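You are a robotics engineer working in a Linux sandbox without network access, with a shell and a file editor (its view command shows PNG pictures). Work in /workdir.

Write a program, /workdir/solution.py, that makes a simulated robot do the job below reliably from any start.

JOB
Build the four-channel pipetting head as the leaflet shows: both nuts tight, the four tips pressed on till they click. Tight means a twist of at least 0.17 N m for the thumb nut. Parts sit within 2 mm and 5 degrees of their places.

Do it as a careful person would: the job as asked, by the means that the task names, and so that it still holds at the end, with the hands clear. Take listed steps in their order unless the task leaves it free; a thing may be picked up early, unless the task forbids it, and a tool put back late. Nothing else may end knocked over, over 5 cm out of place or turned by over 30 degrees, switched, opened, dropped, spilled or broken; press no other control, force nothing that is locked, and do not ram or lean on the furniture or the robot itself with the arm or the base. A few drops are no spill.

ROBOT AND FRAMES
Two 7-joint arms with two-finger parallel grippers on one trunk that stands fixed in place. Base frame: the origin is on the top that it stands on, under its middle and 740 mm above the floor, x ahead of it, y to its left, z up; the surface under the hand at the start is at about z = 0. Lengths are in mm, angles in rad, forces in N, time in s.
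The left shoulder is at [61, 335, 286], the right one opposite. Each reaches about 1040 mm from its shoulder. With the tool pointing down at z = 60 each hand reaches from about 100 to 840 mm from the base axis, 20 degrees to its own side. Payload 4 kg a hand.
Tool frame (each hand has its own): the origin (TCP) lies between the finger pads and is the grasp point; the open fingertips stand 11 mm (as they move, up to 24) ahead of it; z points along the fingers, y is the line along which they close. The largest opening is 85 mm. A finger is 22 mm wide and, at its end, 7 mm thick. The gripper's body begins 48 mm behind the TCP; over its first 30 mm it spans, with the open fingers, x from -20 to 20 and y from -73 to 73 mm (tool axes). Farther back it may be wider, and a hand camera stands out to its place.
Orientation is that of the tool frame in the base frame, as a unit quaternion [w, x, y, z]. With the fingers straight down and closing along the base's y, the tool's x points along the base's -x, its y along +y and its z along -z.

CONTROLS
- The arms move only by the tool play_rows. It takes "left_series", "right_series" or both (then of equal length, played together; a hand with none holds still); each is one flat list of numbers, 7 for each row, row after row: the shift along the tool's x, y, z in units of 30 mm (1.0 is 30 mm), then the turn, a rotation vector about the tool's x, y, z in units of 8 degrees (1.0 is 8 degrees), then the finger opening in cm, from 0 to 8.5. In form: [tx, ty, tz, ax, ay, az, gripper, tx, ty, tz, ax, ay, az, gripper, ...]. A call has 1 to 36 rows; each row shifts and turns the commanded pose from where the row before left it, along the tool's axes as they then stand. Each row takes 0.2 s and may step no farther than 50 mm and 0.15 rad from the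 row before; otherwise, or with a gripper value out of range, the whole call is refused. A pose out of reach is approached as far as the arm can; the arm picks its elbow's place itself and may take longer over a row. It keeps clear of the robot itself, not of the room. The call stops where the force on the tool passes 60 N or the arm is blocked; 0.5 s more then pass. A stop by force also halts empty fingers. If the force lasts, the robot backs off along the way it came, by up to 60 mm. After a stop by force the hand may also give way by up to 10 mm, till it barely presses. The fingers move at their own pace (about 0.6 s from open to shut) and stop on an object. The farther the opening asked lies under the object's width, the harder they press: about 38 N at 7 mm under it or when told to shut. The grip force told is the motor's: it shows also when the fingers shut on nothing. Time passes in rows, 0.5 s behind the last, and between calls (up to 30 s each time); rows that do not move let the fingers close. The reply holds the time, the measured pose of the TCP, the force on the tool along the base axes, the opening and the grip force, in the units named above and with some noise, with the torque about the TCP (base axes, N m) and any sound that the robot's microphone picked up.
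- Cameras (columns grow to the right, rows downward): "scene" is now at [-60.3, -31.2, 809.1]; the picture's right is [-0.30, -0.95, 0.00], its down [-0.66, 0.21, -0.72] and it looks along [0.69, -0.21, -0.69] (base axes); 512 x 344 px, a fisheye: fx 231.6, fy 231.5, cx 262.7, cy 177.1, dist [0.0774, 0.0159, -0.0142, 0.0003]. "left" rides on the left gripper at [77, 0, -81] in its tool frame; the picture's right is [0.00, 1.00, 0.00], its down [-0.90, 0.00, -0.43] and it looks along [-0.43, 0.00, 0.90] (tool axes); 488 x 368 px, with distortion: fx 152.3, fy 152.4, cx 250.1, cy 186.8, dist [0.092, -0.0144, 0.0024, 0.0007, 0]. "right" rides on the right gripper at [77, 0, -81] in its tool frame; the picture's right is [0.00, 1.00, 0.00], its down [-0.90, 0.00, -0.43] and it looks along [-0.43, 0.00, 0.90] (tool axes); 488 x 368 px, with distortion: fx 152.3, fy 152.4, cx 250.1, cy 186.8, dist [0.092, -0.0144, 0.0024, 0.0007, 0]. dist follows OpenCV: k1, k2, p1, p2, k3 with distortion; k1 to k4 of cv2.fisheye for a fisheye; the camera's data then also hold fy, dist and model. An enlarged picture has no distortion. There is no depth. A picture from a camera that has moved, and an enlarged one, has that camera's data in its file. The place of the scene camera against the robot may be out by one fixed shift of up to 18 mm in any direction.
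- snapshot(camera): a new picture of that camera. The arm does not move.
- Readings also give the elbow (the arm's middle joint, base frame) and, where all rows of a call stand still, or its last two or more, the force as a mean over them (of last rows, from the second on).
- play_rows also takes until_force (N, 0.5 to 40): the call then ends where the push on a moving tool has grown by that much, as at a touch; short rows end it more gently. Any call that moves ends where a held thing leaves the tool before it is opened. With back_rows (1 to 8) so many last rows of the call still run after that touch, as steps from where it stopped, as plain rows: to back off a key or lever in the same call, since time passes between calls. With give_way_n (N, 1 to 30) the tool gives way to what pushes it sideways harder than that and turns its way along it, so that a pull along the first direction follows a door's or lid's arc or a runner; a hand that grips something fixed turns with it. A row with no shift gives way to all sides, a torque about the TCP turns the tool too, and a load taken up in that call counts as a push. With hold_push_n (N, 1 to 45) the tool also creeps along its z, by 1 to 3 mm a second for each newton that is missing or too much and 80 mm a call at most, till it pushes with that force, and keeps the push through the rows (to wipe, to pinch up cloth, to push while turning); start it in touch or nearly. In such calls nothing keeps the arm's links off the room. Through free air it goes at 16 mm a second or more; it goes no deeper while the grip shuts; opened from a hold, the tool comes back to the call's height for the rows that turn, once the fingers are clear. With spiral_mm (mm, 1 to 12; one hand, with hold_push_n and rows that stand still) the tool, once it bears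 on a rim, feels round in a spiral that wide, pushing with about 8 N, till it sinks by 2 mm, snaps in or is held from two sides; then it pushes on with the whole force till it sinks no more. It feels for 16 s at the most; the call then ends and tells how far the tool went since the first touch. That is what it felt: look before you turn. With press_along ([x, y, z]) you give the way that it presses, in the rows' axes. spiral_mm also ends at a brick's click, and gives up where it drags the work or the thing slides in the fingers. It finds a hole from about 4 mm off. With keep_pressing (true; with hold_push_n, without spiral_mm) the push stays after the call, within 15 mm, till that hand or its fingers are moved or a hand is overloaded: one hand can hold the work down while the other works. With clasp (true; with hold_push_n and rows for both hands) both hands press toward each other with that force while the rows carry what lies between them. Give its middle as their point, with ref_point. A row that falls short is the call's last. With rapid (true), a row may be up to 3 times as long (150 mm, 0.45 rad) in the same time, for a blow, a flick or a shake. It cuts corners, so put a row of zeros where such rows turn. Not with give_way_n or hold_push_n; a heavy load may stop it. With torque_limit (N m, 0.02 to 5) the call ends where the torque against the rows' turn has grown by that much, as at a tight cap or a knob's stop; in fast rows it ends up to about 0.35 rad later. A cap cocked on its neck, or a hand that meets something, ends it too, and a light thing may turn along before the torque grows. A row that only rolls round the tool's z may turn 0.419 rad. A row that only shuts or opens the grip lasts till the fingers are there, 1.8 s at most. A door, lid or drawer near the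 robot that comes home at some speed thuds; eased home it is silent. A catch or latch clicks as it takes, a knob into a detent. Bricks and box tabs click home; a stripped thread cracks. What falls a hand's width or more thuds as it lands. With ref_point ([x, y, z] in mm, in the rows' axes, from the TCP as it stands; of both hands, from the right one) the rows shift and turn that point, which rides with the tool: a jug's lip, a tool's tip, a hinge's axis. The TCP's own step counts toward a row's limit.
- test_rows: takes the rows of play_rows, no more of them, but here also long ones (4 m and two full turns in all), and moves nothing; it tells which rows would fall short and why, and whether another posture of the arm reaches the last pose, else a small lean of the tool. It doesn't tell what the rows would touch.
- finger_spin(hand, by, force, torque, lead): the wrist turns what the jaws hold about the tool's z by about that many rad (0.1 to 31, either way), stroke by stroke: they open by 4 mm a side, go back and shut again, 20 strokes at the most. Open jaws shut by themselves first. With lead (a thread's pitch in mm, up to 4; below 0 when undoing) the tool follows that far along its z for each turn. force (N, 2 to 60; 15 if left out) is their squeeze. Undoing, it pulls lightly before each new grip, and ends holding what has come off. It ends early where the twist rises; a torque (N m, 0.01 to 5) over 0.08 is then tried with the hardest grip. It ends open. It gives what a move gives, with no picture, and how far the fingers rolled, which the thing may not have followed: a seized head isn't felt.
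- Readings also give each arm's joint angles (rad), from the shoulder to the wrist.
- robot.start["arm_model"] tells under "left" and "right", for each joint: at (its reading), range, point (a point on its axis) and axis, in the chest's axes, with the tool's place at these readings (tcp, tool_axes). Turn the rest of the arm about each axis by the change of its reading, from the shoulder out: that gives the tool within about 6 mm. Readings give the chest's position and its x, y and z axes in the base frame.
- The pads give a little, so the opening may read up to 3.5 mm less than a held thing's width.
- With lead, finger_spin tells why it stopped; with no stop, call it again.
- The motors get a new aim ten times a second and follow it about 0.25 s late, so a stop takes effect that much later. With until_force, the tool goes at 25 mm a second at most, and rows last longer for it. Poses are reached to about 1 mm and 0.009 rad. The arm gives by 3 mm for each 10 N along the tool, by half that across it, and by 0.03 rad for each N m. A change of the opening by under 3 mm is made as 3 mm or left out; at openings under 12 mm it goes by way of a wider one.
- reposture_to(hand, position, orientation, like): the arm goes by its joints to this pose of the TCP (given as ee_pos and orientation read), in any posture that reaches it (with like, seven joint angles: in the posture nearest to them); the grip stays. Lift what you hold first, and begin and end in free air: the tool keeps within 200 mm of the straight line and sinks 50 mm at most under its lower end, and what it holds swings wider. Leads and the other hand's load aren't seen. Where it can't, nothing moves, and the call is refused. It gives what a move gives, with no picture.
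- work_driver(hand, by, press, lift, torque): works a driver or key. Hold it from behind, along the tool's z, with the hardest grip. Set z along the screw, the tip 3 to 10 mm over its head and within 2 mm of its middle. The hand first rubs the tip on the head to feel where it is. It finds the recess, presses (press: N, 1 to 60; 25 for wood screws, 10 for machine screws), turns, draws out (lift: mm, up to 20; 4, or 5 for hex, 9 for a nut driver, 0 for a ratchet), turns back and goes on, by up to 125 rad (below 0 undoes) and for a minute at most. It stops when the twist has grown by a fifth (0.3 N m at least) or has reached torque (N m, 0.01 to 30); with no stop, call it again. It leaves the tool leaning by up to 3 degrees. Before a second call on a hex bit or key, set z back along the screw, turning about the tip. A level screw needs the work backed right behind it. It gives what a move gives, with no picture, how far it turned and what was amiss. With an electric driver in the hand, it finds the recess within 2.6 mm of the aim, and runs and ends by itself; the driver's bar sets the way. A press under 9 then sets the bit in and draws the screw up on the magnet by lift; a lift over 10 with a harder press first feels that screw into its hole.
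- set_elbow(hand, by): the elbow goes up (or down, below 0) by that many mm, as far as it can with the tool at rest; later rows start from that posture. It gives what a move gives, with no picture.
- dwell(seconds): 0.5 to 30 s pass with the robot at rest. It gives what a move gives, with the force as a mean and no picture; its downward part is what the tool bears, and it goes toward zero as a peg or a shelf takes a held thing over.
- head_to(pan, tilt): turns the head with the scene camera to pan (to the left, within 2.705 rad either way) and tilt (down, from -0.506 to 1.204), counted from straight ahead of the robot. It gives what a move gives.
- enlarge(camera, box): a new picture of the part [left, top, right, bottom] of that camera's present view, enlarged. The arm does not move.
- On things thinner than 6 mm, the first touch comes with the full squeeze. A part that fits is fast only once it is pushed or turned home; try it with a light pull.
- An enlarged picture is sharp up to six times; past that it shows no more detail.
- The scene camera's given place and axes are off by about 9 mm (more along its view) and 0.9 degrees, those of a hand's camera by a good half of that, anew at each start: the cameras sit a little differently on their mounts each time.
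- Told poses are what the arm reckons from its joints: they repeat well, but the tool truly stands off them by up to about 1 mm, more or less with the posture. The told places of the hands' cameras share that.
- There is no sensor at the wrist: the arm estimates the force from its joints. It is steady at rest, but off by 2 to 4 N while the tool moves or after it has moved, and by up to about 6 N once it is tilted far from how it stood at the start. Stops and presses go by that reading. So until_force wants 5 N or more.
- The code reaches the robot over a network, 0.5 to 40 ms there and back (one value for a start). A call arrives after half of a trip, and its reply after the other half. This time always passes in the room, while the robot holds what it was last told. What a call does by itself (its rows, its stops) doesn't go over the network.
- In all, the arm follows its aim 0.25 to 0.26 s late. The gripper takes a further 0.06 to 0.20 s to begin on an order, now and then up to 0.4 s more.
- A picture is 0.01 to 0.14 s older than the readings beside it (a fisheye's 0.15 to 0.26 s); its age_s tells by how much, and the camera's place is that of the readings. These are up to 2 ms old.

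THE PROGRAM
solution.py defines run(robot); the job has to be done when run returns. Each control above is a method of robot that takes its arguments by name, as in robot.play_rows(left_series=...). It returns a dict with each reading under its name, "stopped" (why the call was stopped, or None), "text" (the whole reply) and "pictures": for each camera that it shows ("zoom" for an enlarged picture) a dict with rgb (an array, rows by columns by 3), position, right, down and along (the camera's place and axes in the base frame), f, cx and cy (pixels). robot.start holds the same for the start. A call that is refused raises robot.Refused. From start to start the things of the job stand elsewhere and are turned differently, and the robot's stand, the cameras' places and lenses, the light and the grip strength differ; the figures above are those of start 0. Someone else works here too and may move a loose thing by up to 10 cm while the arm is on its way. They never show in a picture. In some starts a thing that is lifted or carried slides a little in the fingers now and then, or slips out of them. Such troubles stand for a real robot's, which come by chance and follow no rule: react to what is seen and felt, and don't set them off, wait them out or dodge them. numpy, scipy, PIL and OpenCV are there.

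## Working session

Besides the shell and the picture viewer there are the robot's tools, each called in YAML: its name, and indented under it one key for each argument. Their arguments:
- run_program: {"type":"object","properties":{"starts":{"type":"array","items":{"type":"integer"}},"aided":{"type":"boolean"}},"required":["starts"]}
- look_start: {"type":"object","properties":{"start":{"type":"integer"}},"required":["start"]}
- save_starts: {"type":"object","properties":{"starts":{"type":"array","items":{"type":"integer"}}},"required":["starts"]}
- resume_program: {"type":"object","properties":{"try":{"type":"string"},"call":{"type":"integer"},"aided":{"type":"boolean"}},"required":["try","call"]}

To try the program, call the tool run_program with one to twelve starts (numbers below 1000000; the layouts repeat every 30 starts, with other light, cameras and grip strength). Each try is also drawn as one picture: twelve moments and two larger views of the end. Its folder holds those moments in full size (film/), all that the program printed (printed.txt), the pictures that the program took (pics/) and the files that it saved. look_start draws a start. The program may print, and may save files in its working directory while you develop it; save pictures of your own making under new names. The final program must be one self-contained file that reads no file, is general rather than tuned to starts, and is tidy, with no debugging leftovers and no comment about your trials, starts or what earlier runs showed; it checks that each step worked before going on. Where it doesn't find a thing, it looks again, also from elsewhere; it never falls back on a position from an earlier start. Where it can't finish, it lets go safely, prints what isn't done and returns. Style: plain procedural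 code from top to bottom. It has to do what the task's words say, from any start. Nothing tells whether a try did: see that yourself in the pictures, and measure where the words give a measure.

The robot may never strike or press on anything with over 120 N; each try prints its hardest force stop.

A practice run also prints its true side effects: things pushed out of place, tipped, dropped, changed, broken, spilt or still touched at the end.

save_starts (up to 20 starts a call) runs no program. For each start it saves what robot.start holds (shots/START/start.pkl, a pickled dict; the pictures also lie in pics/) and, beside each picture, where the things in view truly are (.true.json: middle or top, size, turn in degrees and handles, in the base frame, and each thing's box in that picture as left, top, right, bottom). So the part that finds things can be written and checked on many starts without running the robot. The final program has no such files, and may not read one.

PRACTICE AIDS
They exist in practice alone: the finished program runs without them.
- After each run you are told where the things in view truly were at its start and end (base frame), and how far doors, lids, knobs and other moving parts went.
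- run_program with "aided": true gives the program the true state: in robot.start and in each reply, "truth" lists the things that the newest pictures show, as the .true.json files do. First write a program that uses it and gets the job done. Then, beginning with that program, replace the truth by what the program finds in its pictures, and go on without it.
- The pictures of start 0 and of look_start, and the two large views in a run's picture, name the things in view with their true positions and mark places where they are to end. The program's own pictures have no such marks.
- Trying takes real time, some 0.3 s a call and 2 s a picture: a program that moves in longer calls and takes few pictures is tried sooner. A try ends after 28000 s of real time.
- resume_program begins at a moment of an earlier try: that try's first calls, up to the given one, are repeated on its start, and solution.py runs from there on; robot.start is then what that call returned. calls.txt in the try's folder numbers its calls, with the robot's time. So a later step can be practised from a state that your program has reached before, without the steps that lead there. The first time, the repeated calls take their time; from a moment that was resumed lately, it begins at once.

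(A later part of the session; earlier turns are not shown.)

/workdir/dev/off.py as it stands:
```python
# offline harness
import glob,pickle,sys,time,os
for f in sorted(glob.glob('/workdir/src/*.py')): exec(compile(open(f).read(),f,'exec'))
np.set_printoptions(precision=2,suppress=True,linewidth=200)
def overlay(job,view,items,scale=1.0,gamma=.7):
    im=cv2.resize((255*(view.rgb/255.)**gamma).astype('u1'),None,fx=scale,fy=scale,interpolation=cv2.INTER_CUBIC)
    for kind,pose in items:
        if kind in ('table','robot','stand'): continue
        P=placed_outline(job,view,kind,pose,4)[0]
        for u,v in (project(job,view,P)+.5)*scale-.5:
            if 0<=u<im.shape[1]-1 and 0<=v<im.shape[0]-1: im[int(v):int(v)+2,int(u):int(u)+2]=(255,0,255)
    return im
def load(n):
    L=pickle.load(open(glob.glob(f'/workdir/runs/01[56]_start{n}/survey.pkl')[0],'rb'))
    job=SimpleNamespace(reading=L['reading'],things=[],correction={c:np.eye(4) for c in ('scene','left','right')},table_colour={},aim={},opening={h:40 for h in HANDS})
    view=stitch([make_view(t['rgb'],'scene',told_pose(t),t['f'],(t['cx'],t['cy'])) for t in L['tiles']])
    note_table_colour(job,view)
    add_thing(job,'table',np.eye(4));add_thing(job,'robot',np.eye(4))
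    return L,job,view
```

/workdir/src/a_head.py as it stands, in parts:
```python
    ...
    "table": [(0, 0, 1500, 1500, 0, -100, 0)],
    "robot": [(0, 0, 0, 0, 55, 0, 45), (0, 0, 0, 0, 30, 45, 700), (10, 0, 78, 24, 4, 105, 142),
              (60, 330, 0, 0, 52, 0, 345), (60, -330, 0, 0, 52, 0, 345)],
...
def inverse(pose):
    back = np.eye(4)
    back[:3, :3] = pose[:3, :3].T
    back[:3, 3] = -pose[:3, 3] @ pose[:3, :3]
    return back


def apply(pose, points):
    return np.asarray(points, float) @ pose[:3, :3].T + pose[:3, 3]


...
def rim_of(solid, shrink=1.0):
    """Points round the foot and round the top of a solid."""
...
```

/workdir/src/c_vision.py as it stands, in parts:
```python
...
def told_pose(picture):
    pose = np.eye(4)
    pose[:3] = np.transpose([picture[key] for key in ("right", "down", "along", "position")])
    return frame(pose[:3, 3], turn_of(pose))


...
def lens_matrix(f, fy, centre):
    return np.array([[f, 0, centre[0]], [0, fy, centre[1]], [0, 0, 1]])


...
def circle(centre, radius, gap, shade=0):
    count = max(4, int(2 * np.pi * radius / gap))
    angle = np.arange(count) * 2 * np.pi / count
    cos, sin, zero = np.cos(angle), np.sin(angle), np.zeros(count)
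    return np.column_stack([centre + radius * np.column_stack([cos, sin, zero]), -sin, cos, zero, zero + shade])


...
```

View /workdir/pics/sv_0.jpg

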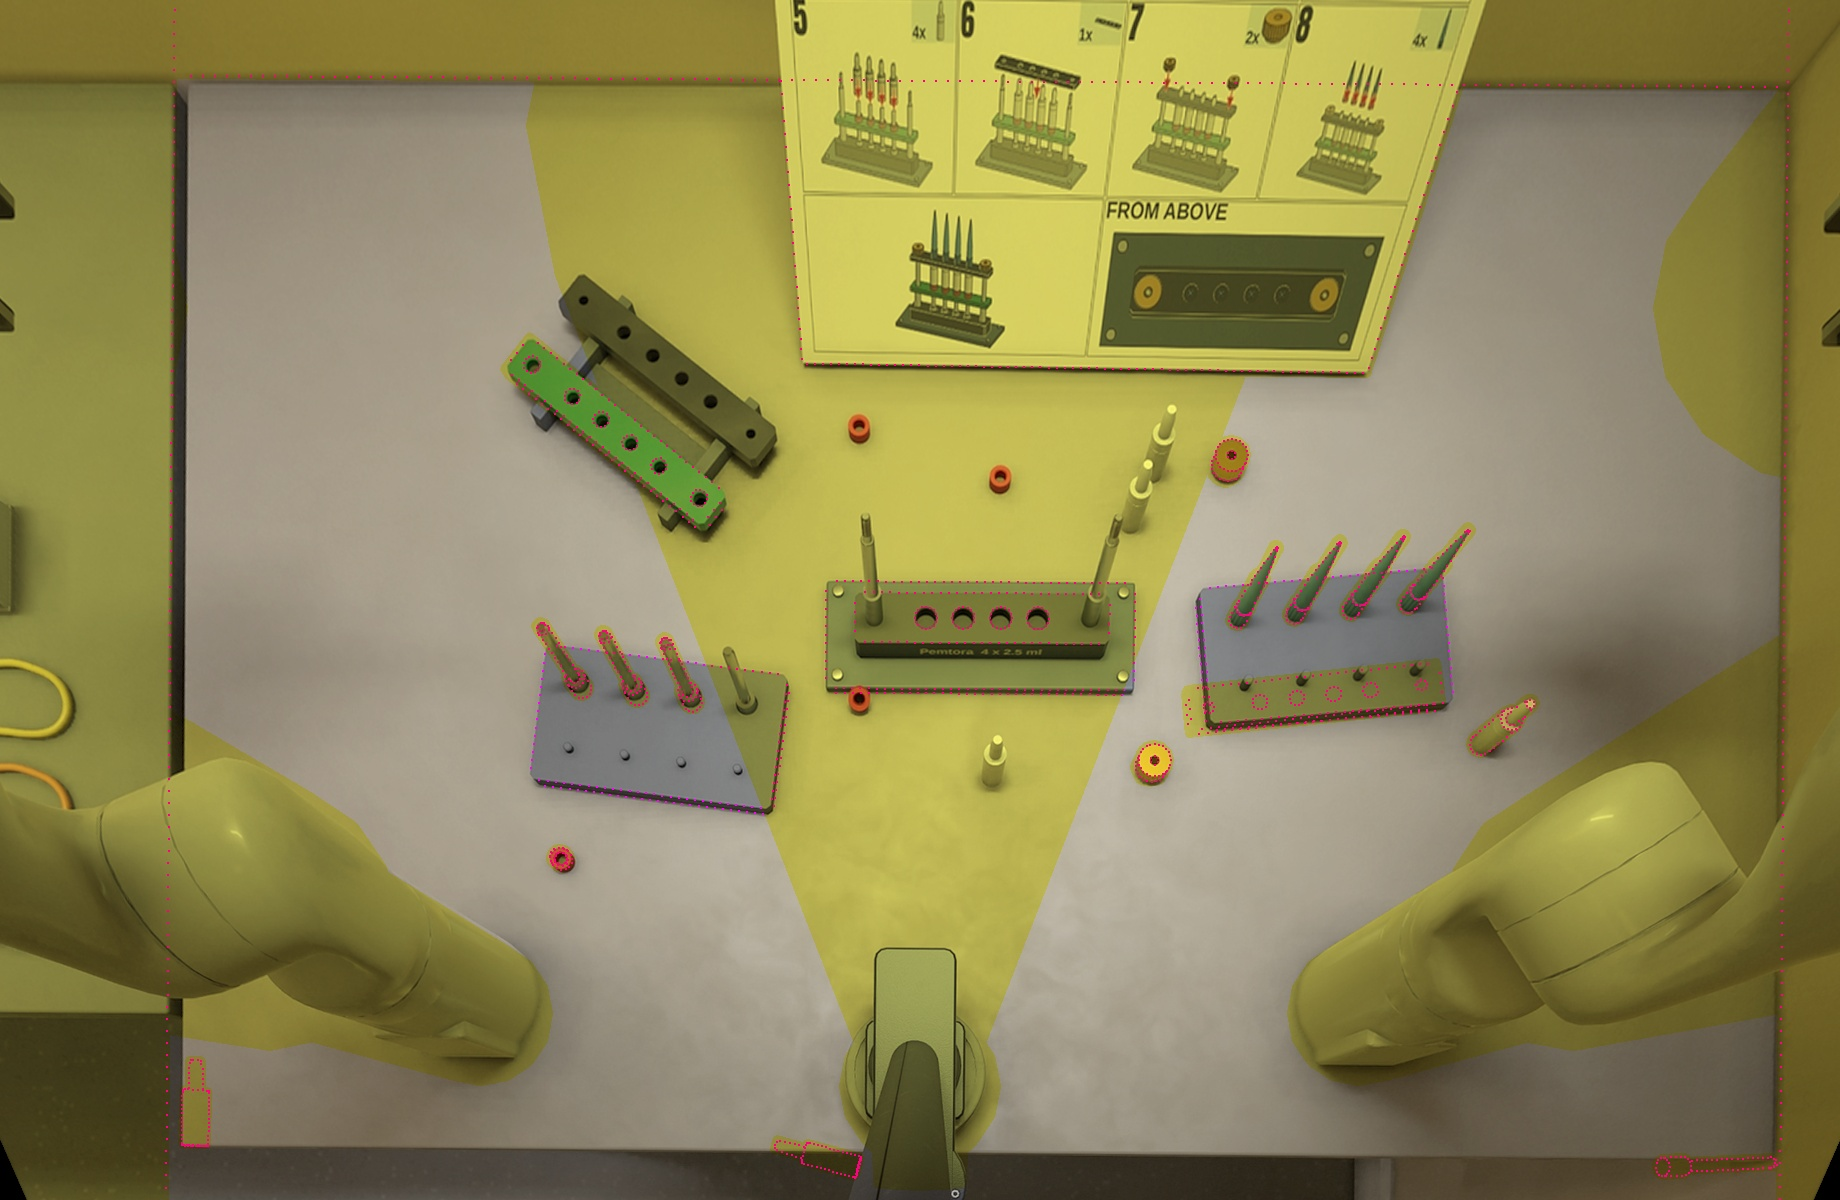

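View /workdir/pics/sv_1.jpg

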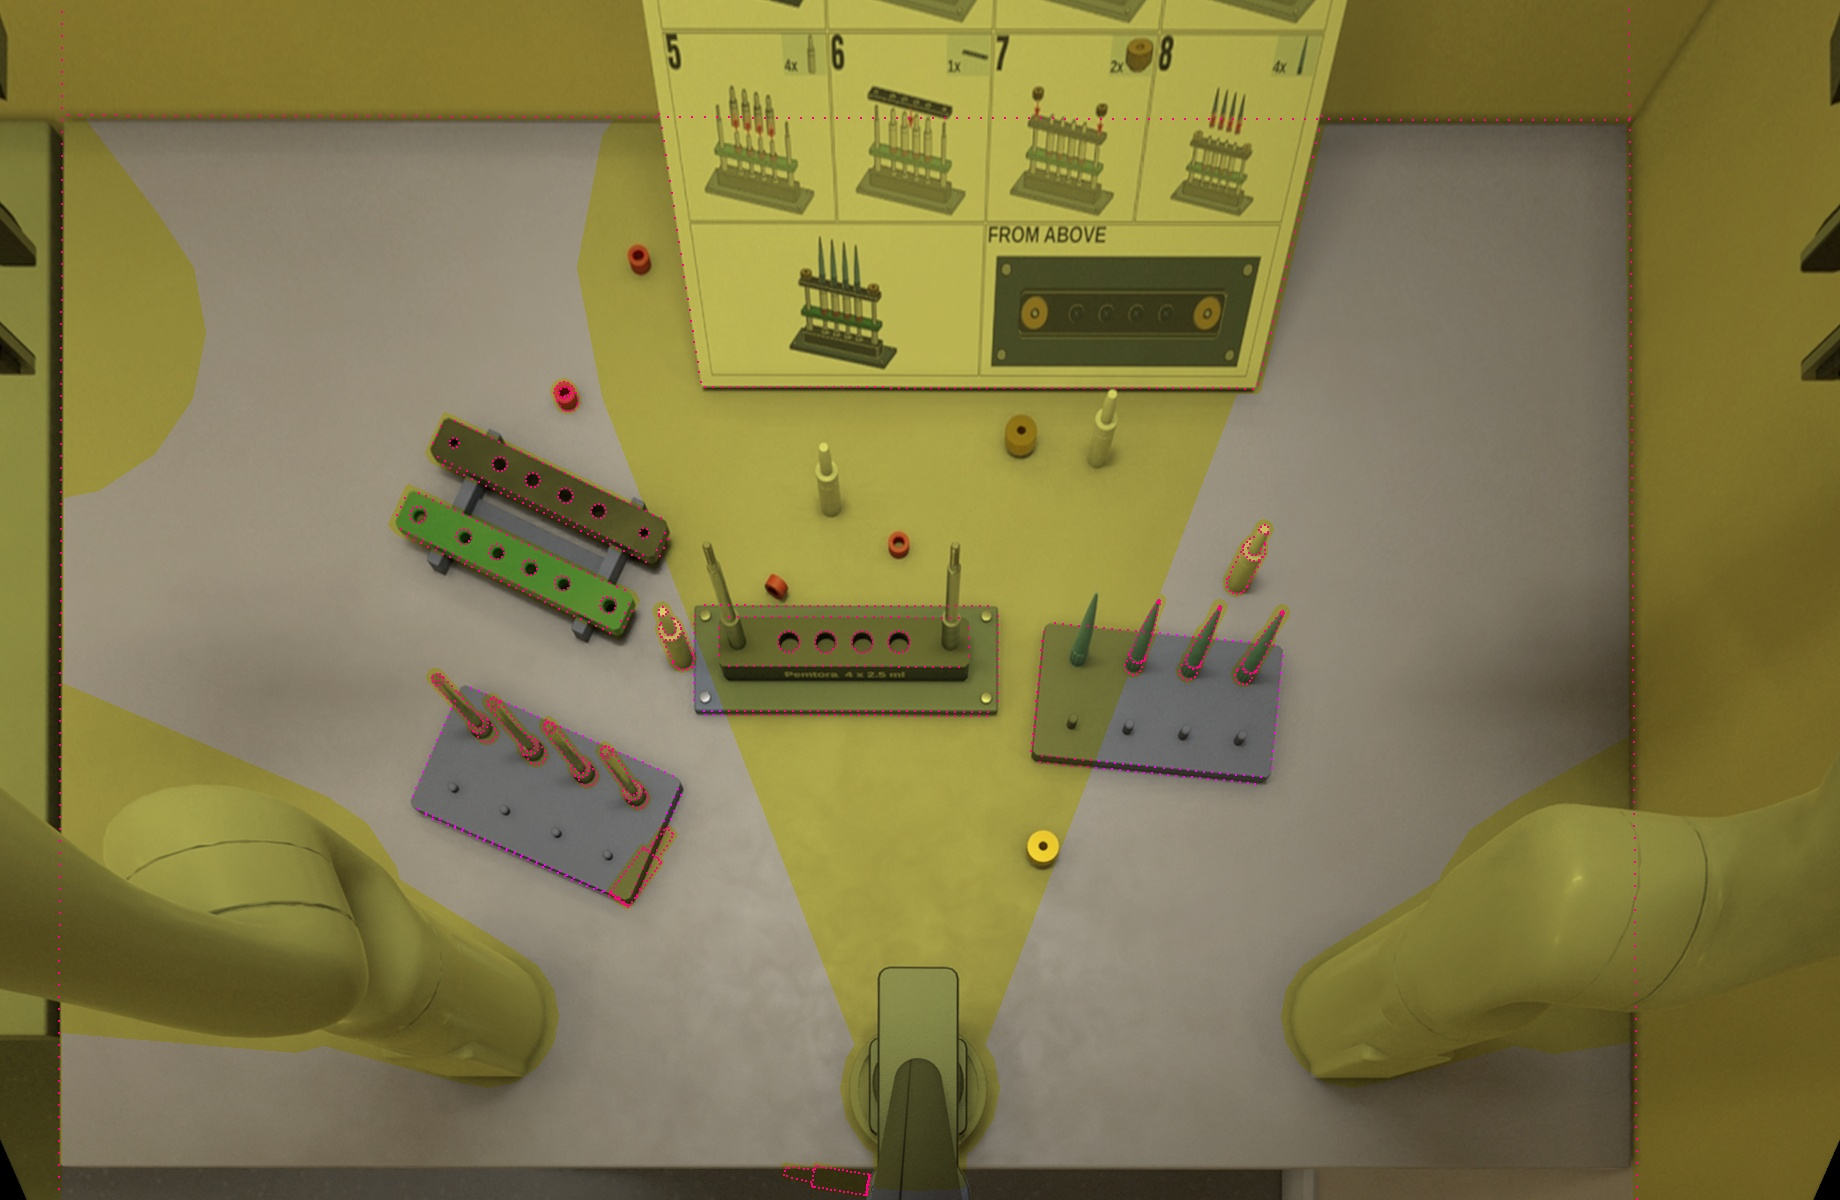

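```bash
cd /workdir && sed -i 's/(0, 0, 0, 0, 30, 45, 700)/(0, 0, 0, 0, 30, 45, 330)/' src/a_head.py && cat > /tmp/q.py <<'E'
import pickle,glob,json,numpy as np
np.set_printoptions(precision=0,suppress=True,linewidth=200)
for n in range(20):
    T=[]
    for f in glob.glob(f'/workdir/shots/{n}/pics/*.true.json')+glob.glob(f'/workdir/shots/{n}/*.true.json'):
        j=json.load(open(f)); T+=j if isinstance(j,list) else j.get('things',[])
    if n==0: print({t['name'] for t in T}); print([t for t in T if 'foot' in t['name'] or 'base' in t['name']][:1])
E
python3 /tmp/q.py
```

```text
{'cylinder', 'guide plate', 'pipette tip', 'piston', 'seal ring', 'clamp plate'}
[]
```

```bash
cd /workdir && (python3 dev/e1.py 0 1 2 3 4 5 6 7 8 9 > /tmp/a.txt & python3 dev/e1.py 40 41 42 43 44 45 46 48 49 > /tmp/b.txt; wait) ; cat /tmp/a.txt /tmp/b.txt
```

```text
0 base 0.87 walls 3 t 4 1 20 MISSING [] guide [0.87]/0 clamp [0.85]/0 rack [0.88]/0.88 rack [0.89]/0.89 piston [0.61, 0.58, 0.58, 0.57]/0.18 tip [0.73, 0.71, 0.7, 0.7]/0.04 nut [0.88, 0.85]/0 ring [0.84, 0.82, 0.82, 0.81]/0 cylinder [0.72, 0.65, 0.64, 0.61]/0.41
1 base 0.87 walls 3 t 4 1 21 MISSING [] guide [0.82]/0 clamp [0.86]/0 rack [0.84]/0.84 rack [0.92]/0.92 piston [0.58, 0.52, 0.52, 0.52]/0.19 tip [0.71, 0.7, 0.67, 0.66]/0.05 nut [0.87, 0.85]/0 ring [0.88, 0.83, 0.82, 0.69]/0 cylinder [0.76, 0.74, 0.63, 0.61]/0.43
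2 base 0.87 walls 3 t 4 1 21 MISSING ['rack', 'ring', 'tip'] guide [0.81]/0 clamp [0.9]/0 rack []/0.23 rack [0.84]/0.84 piston [0.6, 0.59, 0.58, 0.57]/0.12 tip []/0.02 nut [0.88, 0.87]/0 ring [0.82, 0.81, 0.79]/0.17 tip []/0.3 cylinder [0.75, 0.55, 0.42, 0.36]/0.35
    BAD seal ring [327.0, 106.0, 17.0] 0 3 0.5
    BAD cylinder [403.0, -427.0, 32.0] 0 179 0.0
    BAD cylinder [276.0, -513.0, 32.0] 0 325 0.0
    BAD pipette tip [336.0, -324.0, 54.0] 0 999 None
    BAD pipette tip [337.0, -366.0, 54.0] 0 999 None
    BAD pipette tip [338.0, -408.0, 54.0] 0 999 None
3 base 0.82 walls 3 t 4 1 22 MISSING [] guide [0.82]/0 clamp [0.87]/0 rack [0.82]/0.82 rack [0.87]/0.87 piston [0.57, 0.55, 0.53, 0.52]/0.19 tip [0.7, 0.69, 0.68, 0.67]/0.06 nut [0.87, 0.86]/0 ring [0.85, 0.81, 0.8, 0.79]/0 cylinder [0.81, 0.7, 0.61, 0.41]/0.37
    BAD cylinder [504.0, -184.0, 32.0] 0 252 0.0
4 base 0.87 walls 3 t 4 1 21 MISSING [] guide [0.83]/0 clamp [0.89]/0 rack [0.85]/0.85 rack [0.87]/0.87 piston [0.59, 0.59, 0.58, 0.56]/0.19 tip [0.74, 0.73, 0.73, 0.72]/0.04 nut [0.85, 0.43]/0 ring [0.8, 0.8, 0.78, 0.78]/0 cylinder [0.72, 0.72, 0.67, 0.41]/0.35
5 base 0.83 walls 3 t 4 1 22 MISSING [] guide [0.81]/0 clamp [0.84]/0 rack [0.77]/0.77 rack [0.88]/0.88 piston [0.55, 0.52, 0.48, 0.45]/0.17 tip [0.69, 0.65, 0.64, 0.64]/0.05 nut [0.84, 0.84]/0 ring [0.82, 0.8, 0.79, 0.78]/0 cylinder [0.59, 0.58, 0.55, 0.52]/0.32
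6 base 0.87 walls 2 t 4 1 22 MISSING ['cylinder'] guide [0.89]/0 clamp [0.89]/0 rack [0.82]/0.82 rack [0.81]/0.81 piston [0.57, 0.55, 0.53, 0.51]/0.17 tip [0.7, 0.68, 0.66, 0.64]/0.05 nut [0.87, 0.87]/0 ring [0.81, 0.81, 0.8, 0.78]/0 cylinder [0.72, 0.66, 0.36]/0.3
7 base 0.86 walls 3 t 4 1 22 MISSING ['cylinder', 'tip'] guide [0.83]/0 clamp [0.86]/0 rack [0.34]/0.34 rack [0.56]/0.56 piston [0.66, 0.65, 0.6, 0.55]/0.16 tip []/0.08 nut [0.89, 0.87]/0 ring [0.82, 0.81, 0.8, 0.8]/0 cylinder [0.7, 0.7, 0.61]/0.3
    BAD cylinder [375.0, -328.0, 32.0] 0 111 0.0
    BAD pipette tip [272.0, -356.0, 54.0] 0 999 None
    BAD pipette tip [262.0, -396.0, 54.0] 0 999 None
    BAD pipette tip [252.0, -437.0, 54.0] 0 999 None
    BAD pipette tip [242.0, -478.0, 54.0] 0 999 None
8 base 0.86 walls 3 t 4 1 20 MISSING [] guide [0.82]/0 clamp [0.85]/0 rack [0.87]/0.87 rack [0.88]/0.88 piston [0.6, 0.59, 0.59, 0.58]/0.22 tip [0.67, 0.66, 0.65, 0.64]/0.06 nut [0.87, 0.87]/0 ring [0.82, 0.81, 0.78, 0.78]/0 cylinder [0.77, 0.71, 0.67, 0.62]/0.32
9 base 0.79 walls 2 t 3 1 20 MISSING [] guide [0.8]/0 clamp [0.84]/0 rack [0.68]/0.68 rack [0.74]/0.74 piston [0.52, 0.48, 0.48, 0.47]/0.13 tip [0.64, 0.62, 0.6, 0.58]/0.04 nut [0.83, 0.81]/0 ring [0.78, 0.78, 0.77, 0.77]/0 cylinder [0.71, 0.68, 0.61, 0.6]/0.29
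40 base 0.84 walls 3 t 4 1 22 MISSING [] guide [0.89]/0 clamp [0.85]/0 rack [0.83]/0.83 rack [0.79]/0.79 piston [0.59, 0.59, 0.59, 0.56]/0.18 tip [0.71, 0.7, 0.7, 0.69]/0.05 nut [0.88, 0.86]/0 ring [0.8, 0.78, 0.78, 0.77]/0 cylinder [0.65, 0.6, 0.56, 0.55]/0.42
    BAD seal ring [257.0, 48.0, 17.0] 0 3 0.5
41 base 0.85 walls 3 t 4 1 21 MISSING ['cylinder'] guide [0.85]/0 clamp [0.88]/0 rack [0.88]/0.88 rack [0.86]/0.86 piston [0.56, 0.55, 0.55, 0.52]/0.16 tip [0.69, 0.68, 0.68, 0.66]/0.04 nut [0.85, 0.84]/0 ring [0.84, 0.79, 0.78, 0.77]/0 cylinder [0.76, 0.68, 0.5]/0.32
    BAD cylinder [461.0, 38.0, 32.0] 0 99 0.0
42 base 0.83 walls 2 t 4 1 21 MISSING [] guide [0.79]/0 clamp [0.85]/0 rack [0.86]/0.86 rack [0.84]/0.84 piston [0.56, 0.56, 0.53, 0.52]/0.17 tip [0.64, 0.63, 0.62, 0.61]/0.05 nut [0.81, 0.79]/0 ring [0.82, 0.79, 0.77, 0.76]/0 cylinder [0.64, 0.62, 0.59, 0.55]/0.42
43 base 0.84 walls 3 t 4 1 21 MISSING ['ring'] guide [0.78]/0 clamp [0.86]/0 rack [0.82]/0.82 rack [0.77]/0.77 piston [0.59, 0.58, 0.57, 0.53]/0.16 tip [0.67, 0.66, 0.66, 0.66]/0.04 nut [0.86, 0.81]/0 ring [0.81, 0.78, 0.67]/0 cylinder [0.56, 0.55, 0.55, 0.43]/0.33
    BAD seal ring [357.0, 38.0, 13.0] 0 138 0.0
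    BAD cylinder [493.0, -126.0, 32.0] 0 84 0.0
44 base 0.86 walls 2 t 4 1 21 MISSING [] guide [0.85]/0 clamp [0.87]/0 rack [0.47]/0.47 rack [0.79]/0.79 piston [0.58, 0.58, 0.55, 0.54]/0.16 tip [0.7, 0.69, 0.68, 0.44]/0.04 nut [0.86, 0.82]/0 ring [0.81, 0.79, 0.79, 0.78]/0 cylinder [0.74, 0.71, 0.71, 0.6]/0.29
    BAD seal ring [224.0, 143.0, 17.0] 0 3 0.5
45 base 0.84 walls 3 t 4 1 20 MISSING ['cylinder', 'nut'] guide [0.8]/0 clamp [0.83]/0 rack [0.75]/0.75 rack [0.79]/0.79 piston [0.57, 0.56, 0.55, 0.52]/0.13 tip [0.72, 0.67, 0.65, 0.55]/0.05 nut [0.84]/0 ring [0.82, 0.8, 0.79, 0.77]/0 cylinder [0.65, 0.58]/0.3
    BAD cylinder [513.0, -21.0, 32.0] 0 276 0.0
    BAD cylinder [512.0, -290.0, 8.0] 90 337 0.0
46 base 0.87 walls 3 t 4 1 20 MISSING ['cylinder'] guide [0.85]/0 clamp [0.9]/0 rack [0.85]/0.85 rack [0.88]/0.88 piston [0.59, 0.57, 0.56, 0.53]/0.2 tip [0.73, 0.72, 0.71, 0.71]/0.06 nut [0.87, 0.82]/0 ring [0.81, 0.8, 0.75, 0.63]/0 cylinder [0.76, 0.66, 0.63]/0.32
    BAD cylinder [204.0, -434.0, 32.0] 0 173 0.0
48 base 0.85 walls 3 t 4 1 23 MISSING [] guide [0.81]/0 clamp [0.88]/0 rack [0.8]/0.8 rack [0.82]/0.82 piston [0.6, 0.58, 0.58, 0.55]/0.17 tip [0.75, 0.74, 0.74, 0.72]/0.05 nut [0.86, 0.85]/0 ring [0.81, 0.79, 0.78, 0.76]/0 cylinder [0.74, 0.72, 0.6, 0.58]/0.38
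49 base 0.80 walls 3 t 4 1 21 MISSING [] guide [0.79]/0 clamp [0.87]/0 rack [0.82]/0.82 rack [0.85]/0.85 piston [0.55, 0.55, 0.52, 0.5]/0.16 tip [0.69, 0.68, 0.67, 0.63]/0.04 nut [0.86, 0.82]/0 ring [0.82, 0.8, 0.78, 0.75]/0 cylinder [0.74, 0.6, 0.59, 0.54]/0.33
```

```bash
cd /workdir && cat dev/mont.py && python3 dev/mont.py pics/m.jpg 2 0.55 pics/sv_2.jpg pics/sv_7.jpg pics/sv_45.jpg pics/sv_46.jpg && python3 dev/mont.py pics/m2.jpg 2 0.55 pics/sv_3.jpg pics/sv_41.jpg pics/sv_43.jpg pics/sv_6.jpg
```

```text
import sys
from PIL import Image, ImageDraw
def mont(files,out,cols=3,scale=1.0):
    ims=[Image.open(f).convert('RGB') for f in files]
    ims=[i.resize((int(i.width*scale),int(i.height*scale)),Image.LANCZOS) for i in ims]
    w=max(i.width for i in ims);h=max(i.height for i in ims)
    rows=(len(ims)+cols-1)//cols
    M=Image.new('RGB',(w*cols,h*rows))
    for k,i in enumerate(ims):
        d=ImageDraw.Draw(i); d.text((3,3),files[k].split('/')[-1],fill=(255,255,0))
        M.paste(i,((k%cols)*w,(k//cols)*h))
    M.save(out)
if __name__=='__main__':
    mont(sys.argv[4:],sys.argv[1],int(sys.argv[2]),float(sys.argv[3]))
```

View /workdir/pics/m.jpg

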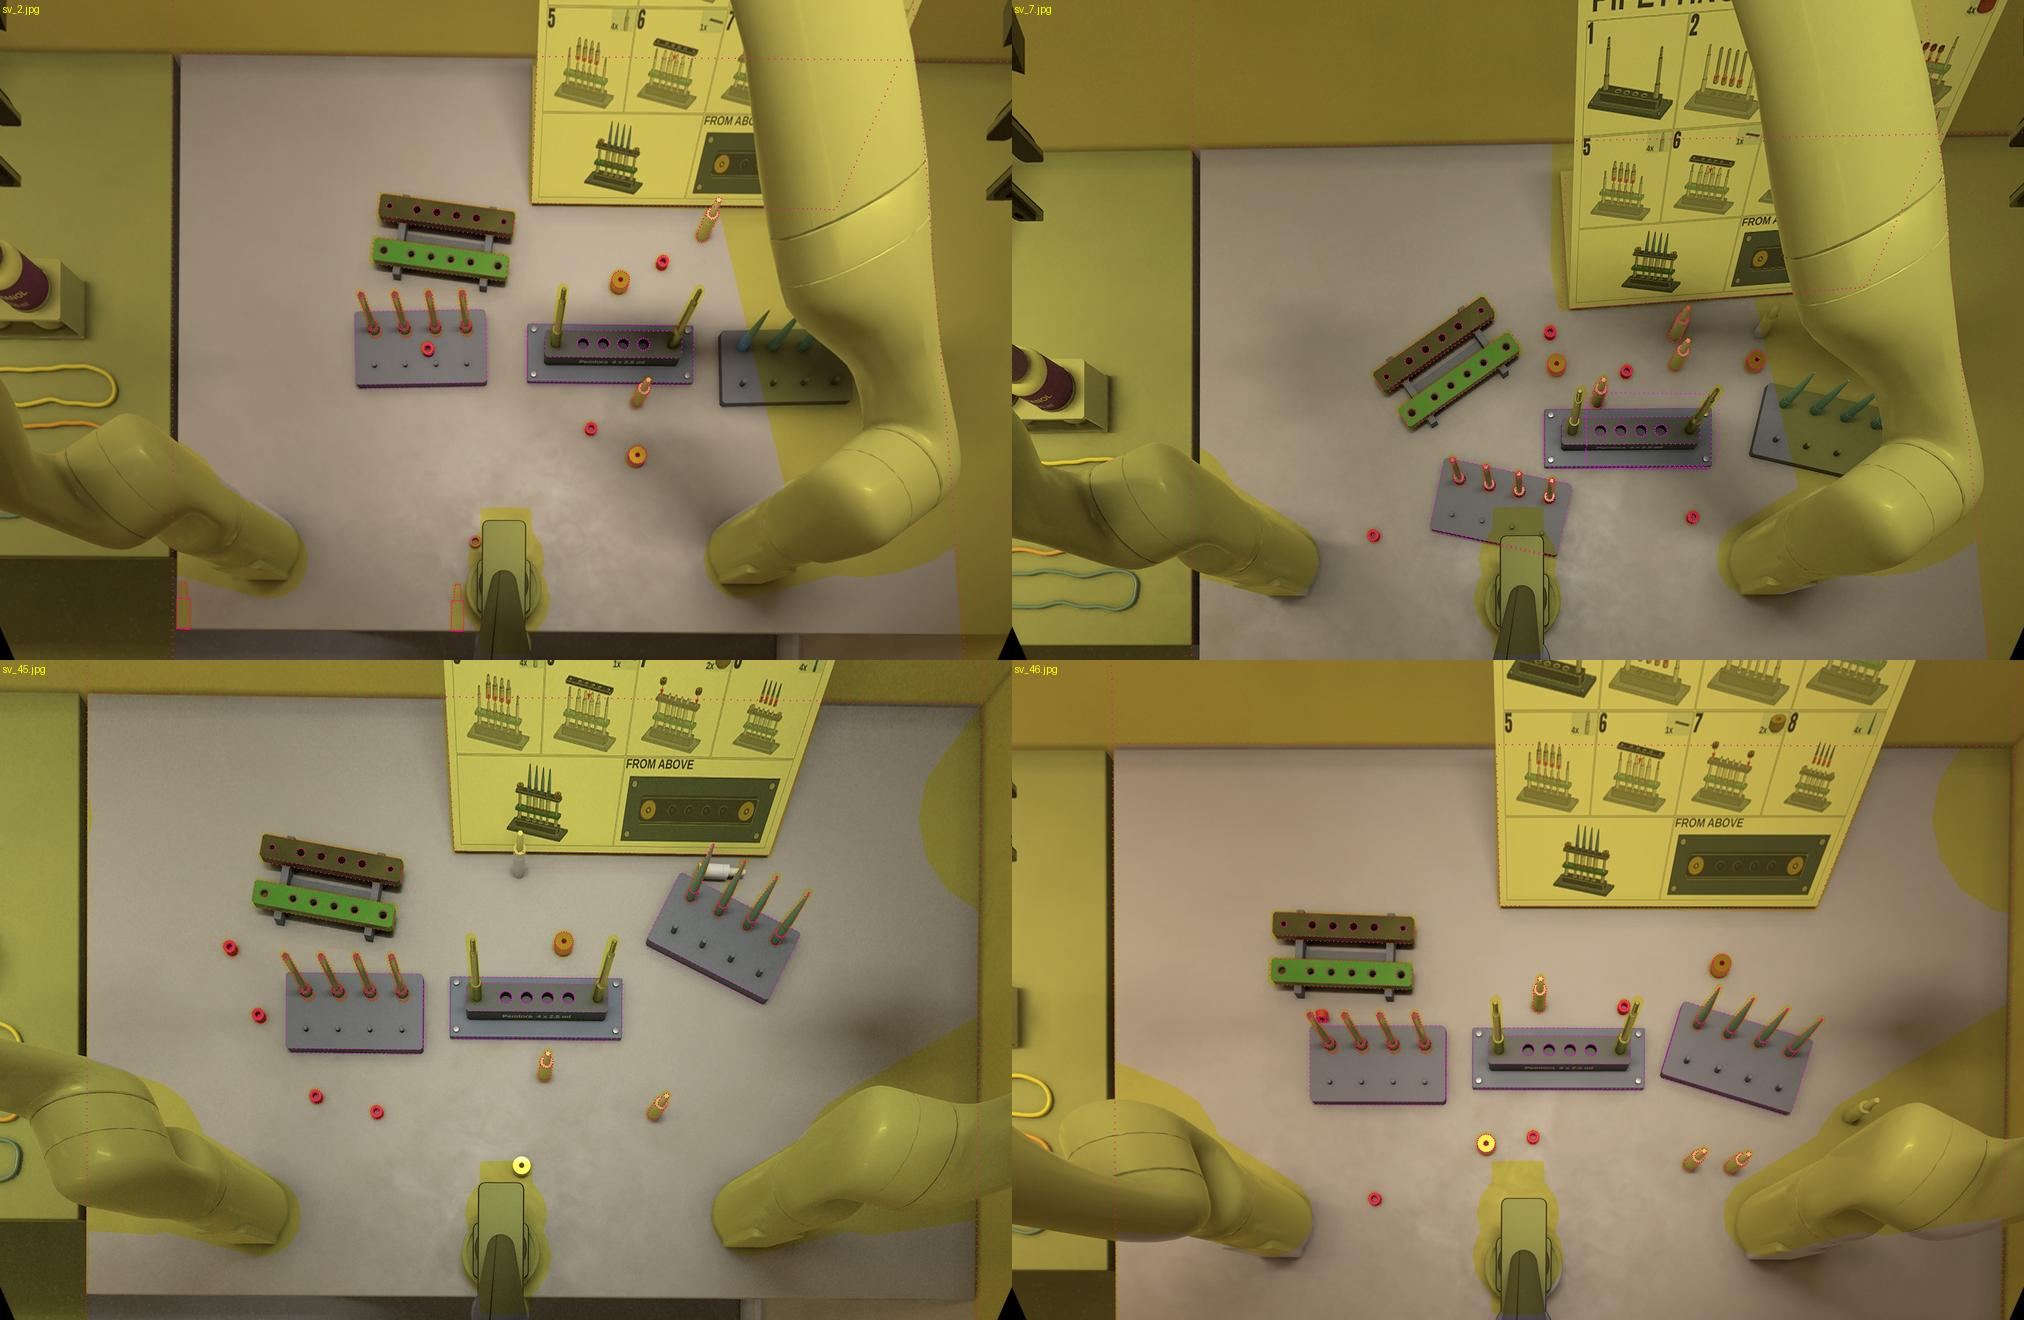

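View /workdir/pics/m2.jpg

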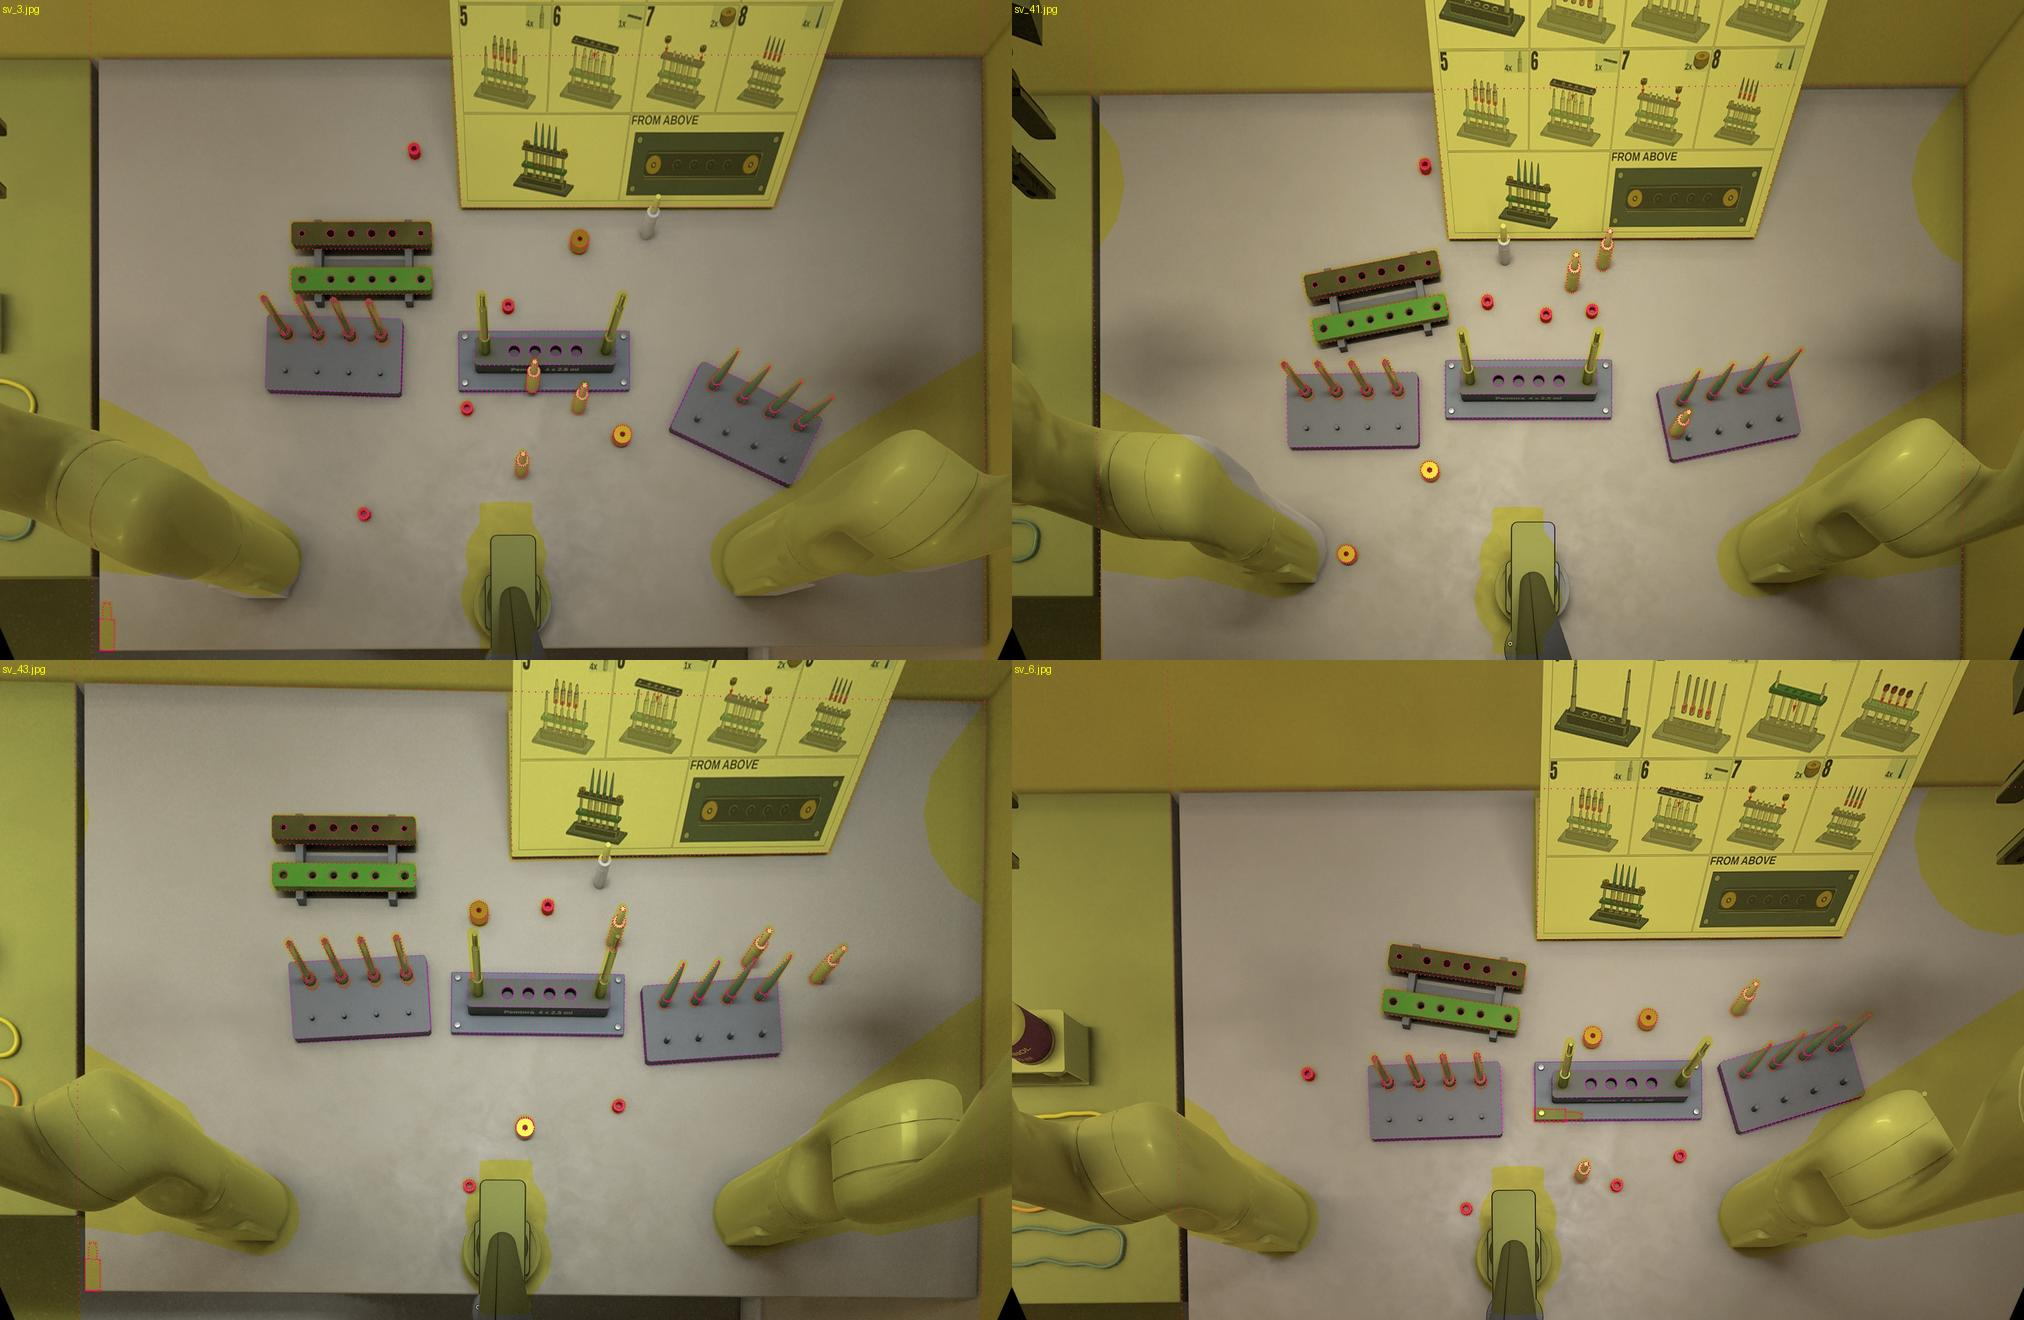

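```bash
cd /workdir && ls shots/0 shots/0/pics && cat shots/0/pics/000_left.json | head -c 900 && cat > /tmp/tr.py <<'E'
exec(open('/workdir/dev/off.py').read())
ims=[]
for n in (0,3,6):
  S=pickle.load(open(f'/workdir/shots/{n}/start.pkl','rb'))
  for cam in ('left','right'):
    p=S['pictures'][cam]; T=told_pose(p); K=lens_matrix(p['f'],p.get('fy',p['f']),(p['cx'],p['cy'])); D=np.array(p['dist'],float)
    def pr(P): return cv2.projectPoints(apply(inverse(T),P).reshape(-1,1,3),np.zeros(3),np.zeros(3),K,D)[0].reshape(-1,2)
    c=pr(np.array([[30,0,100.]]))[0]; s=6
    im=cv2.resize((255*(p['rgb']/255.)**.6).astype('u1'),None,fx=s,fy=s,interpolation=cv2.INTER_CUBIC)
    for sol in SOLIDS['robot'][:3]:
        for u,v in (pr(rim_of(sol))+.5)*s: cv2.circle(im,(int(u),int(v)),2,(255,0,0),-1)
    x,y=(c*s).astype(int); x=np.clip(x,300,im.shape[1]-300);y=np.clip(y,300,im.shape[0]-300)
    ims.append(im[y-300:y+300,x-300:x+300])
cv2.imwrite('/workdir/pics/m.jpg',np.vstack([np.hstack(ims[0::2]),np.hstack(ims[1::2])])[...,::-1])
E
python3 /tmp/tr.py
```

```text
shots/0:
pics
start.pkl

shots/0/pics:
000_left.json
000_left.png
000_left.true.json
000_right.json
000_right.png
000_right.true.json
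000_scene.json
000_scene.png
000_scene.true.json
{"position": [362.1, 137.1, 420.9], "right": [-0.0008, 1.0, 0.0006], "down": [0.9033, 0.0005, 0.4289], "along": [0.4289, 0.0009, -0.9033], "f": 152.3, "cx": 250.1, "cy": 186.8, "fy": 152.4, "dist": [0.092, -0.0144, 0.0024, 0.0007, 0], "model": "radial", "age_s": 0.085}Traceback (most recent call last):
  File "/tmp/tr.py", line 11, in <module>
    for u,v in (pr(rim_of(sol))+.5)*s: cv2.circle(im,(int(u),int(v)),2,(255,0,0),-1)
                                       ~~~~~~~~~~^^^^^^^^^^^^^^^^^^^^^^^^^^^^^^^^^^^
cv2.error: OpenCV(4.12.0) :-1: error: (-5:Bad argument) in function 'circle'
> Overload resolution failed:
>  - Can't parse 'center'. Sequence item with index 0 has a wrong type
>  - Can't parse 'center'. Sequence item with index 0 has a wrong type
```

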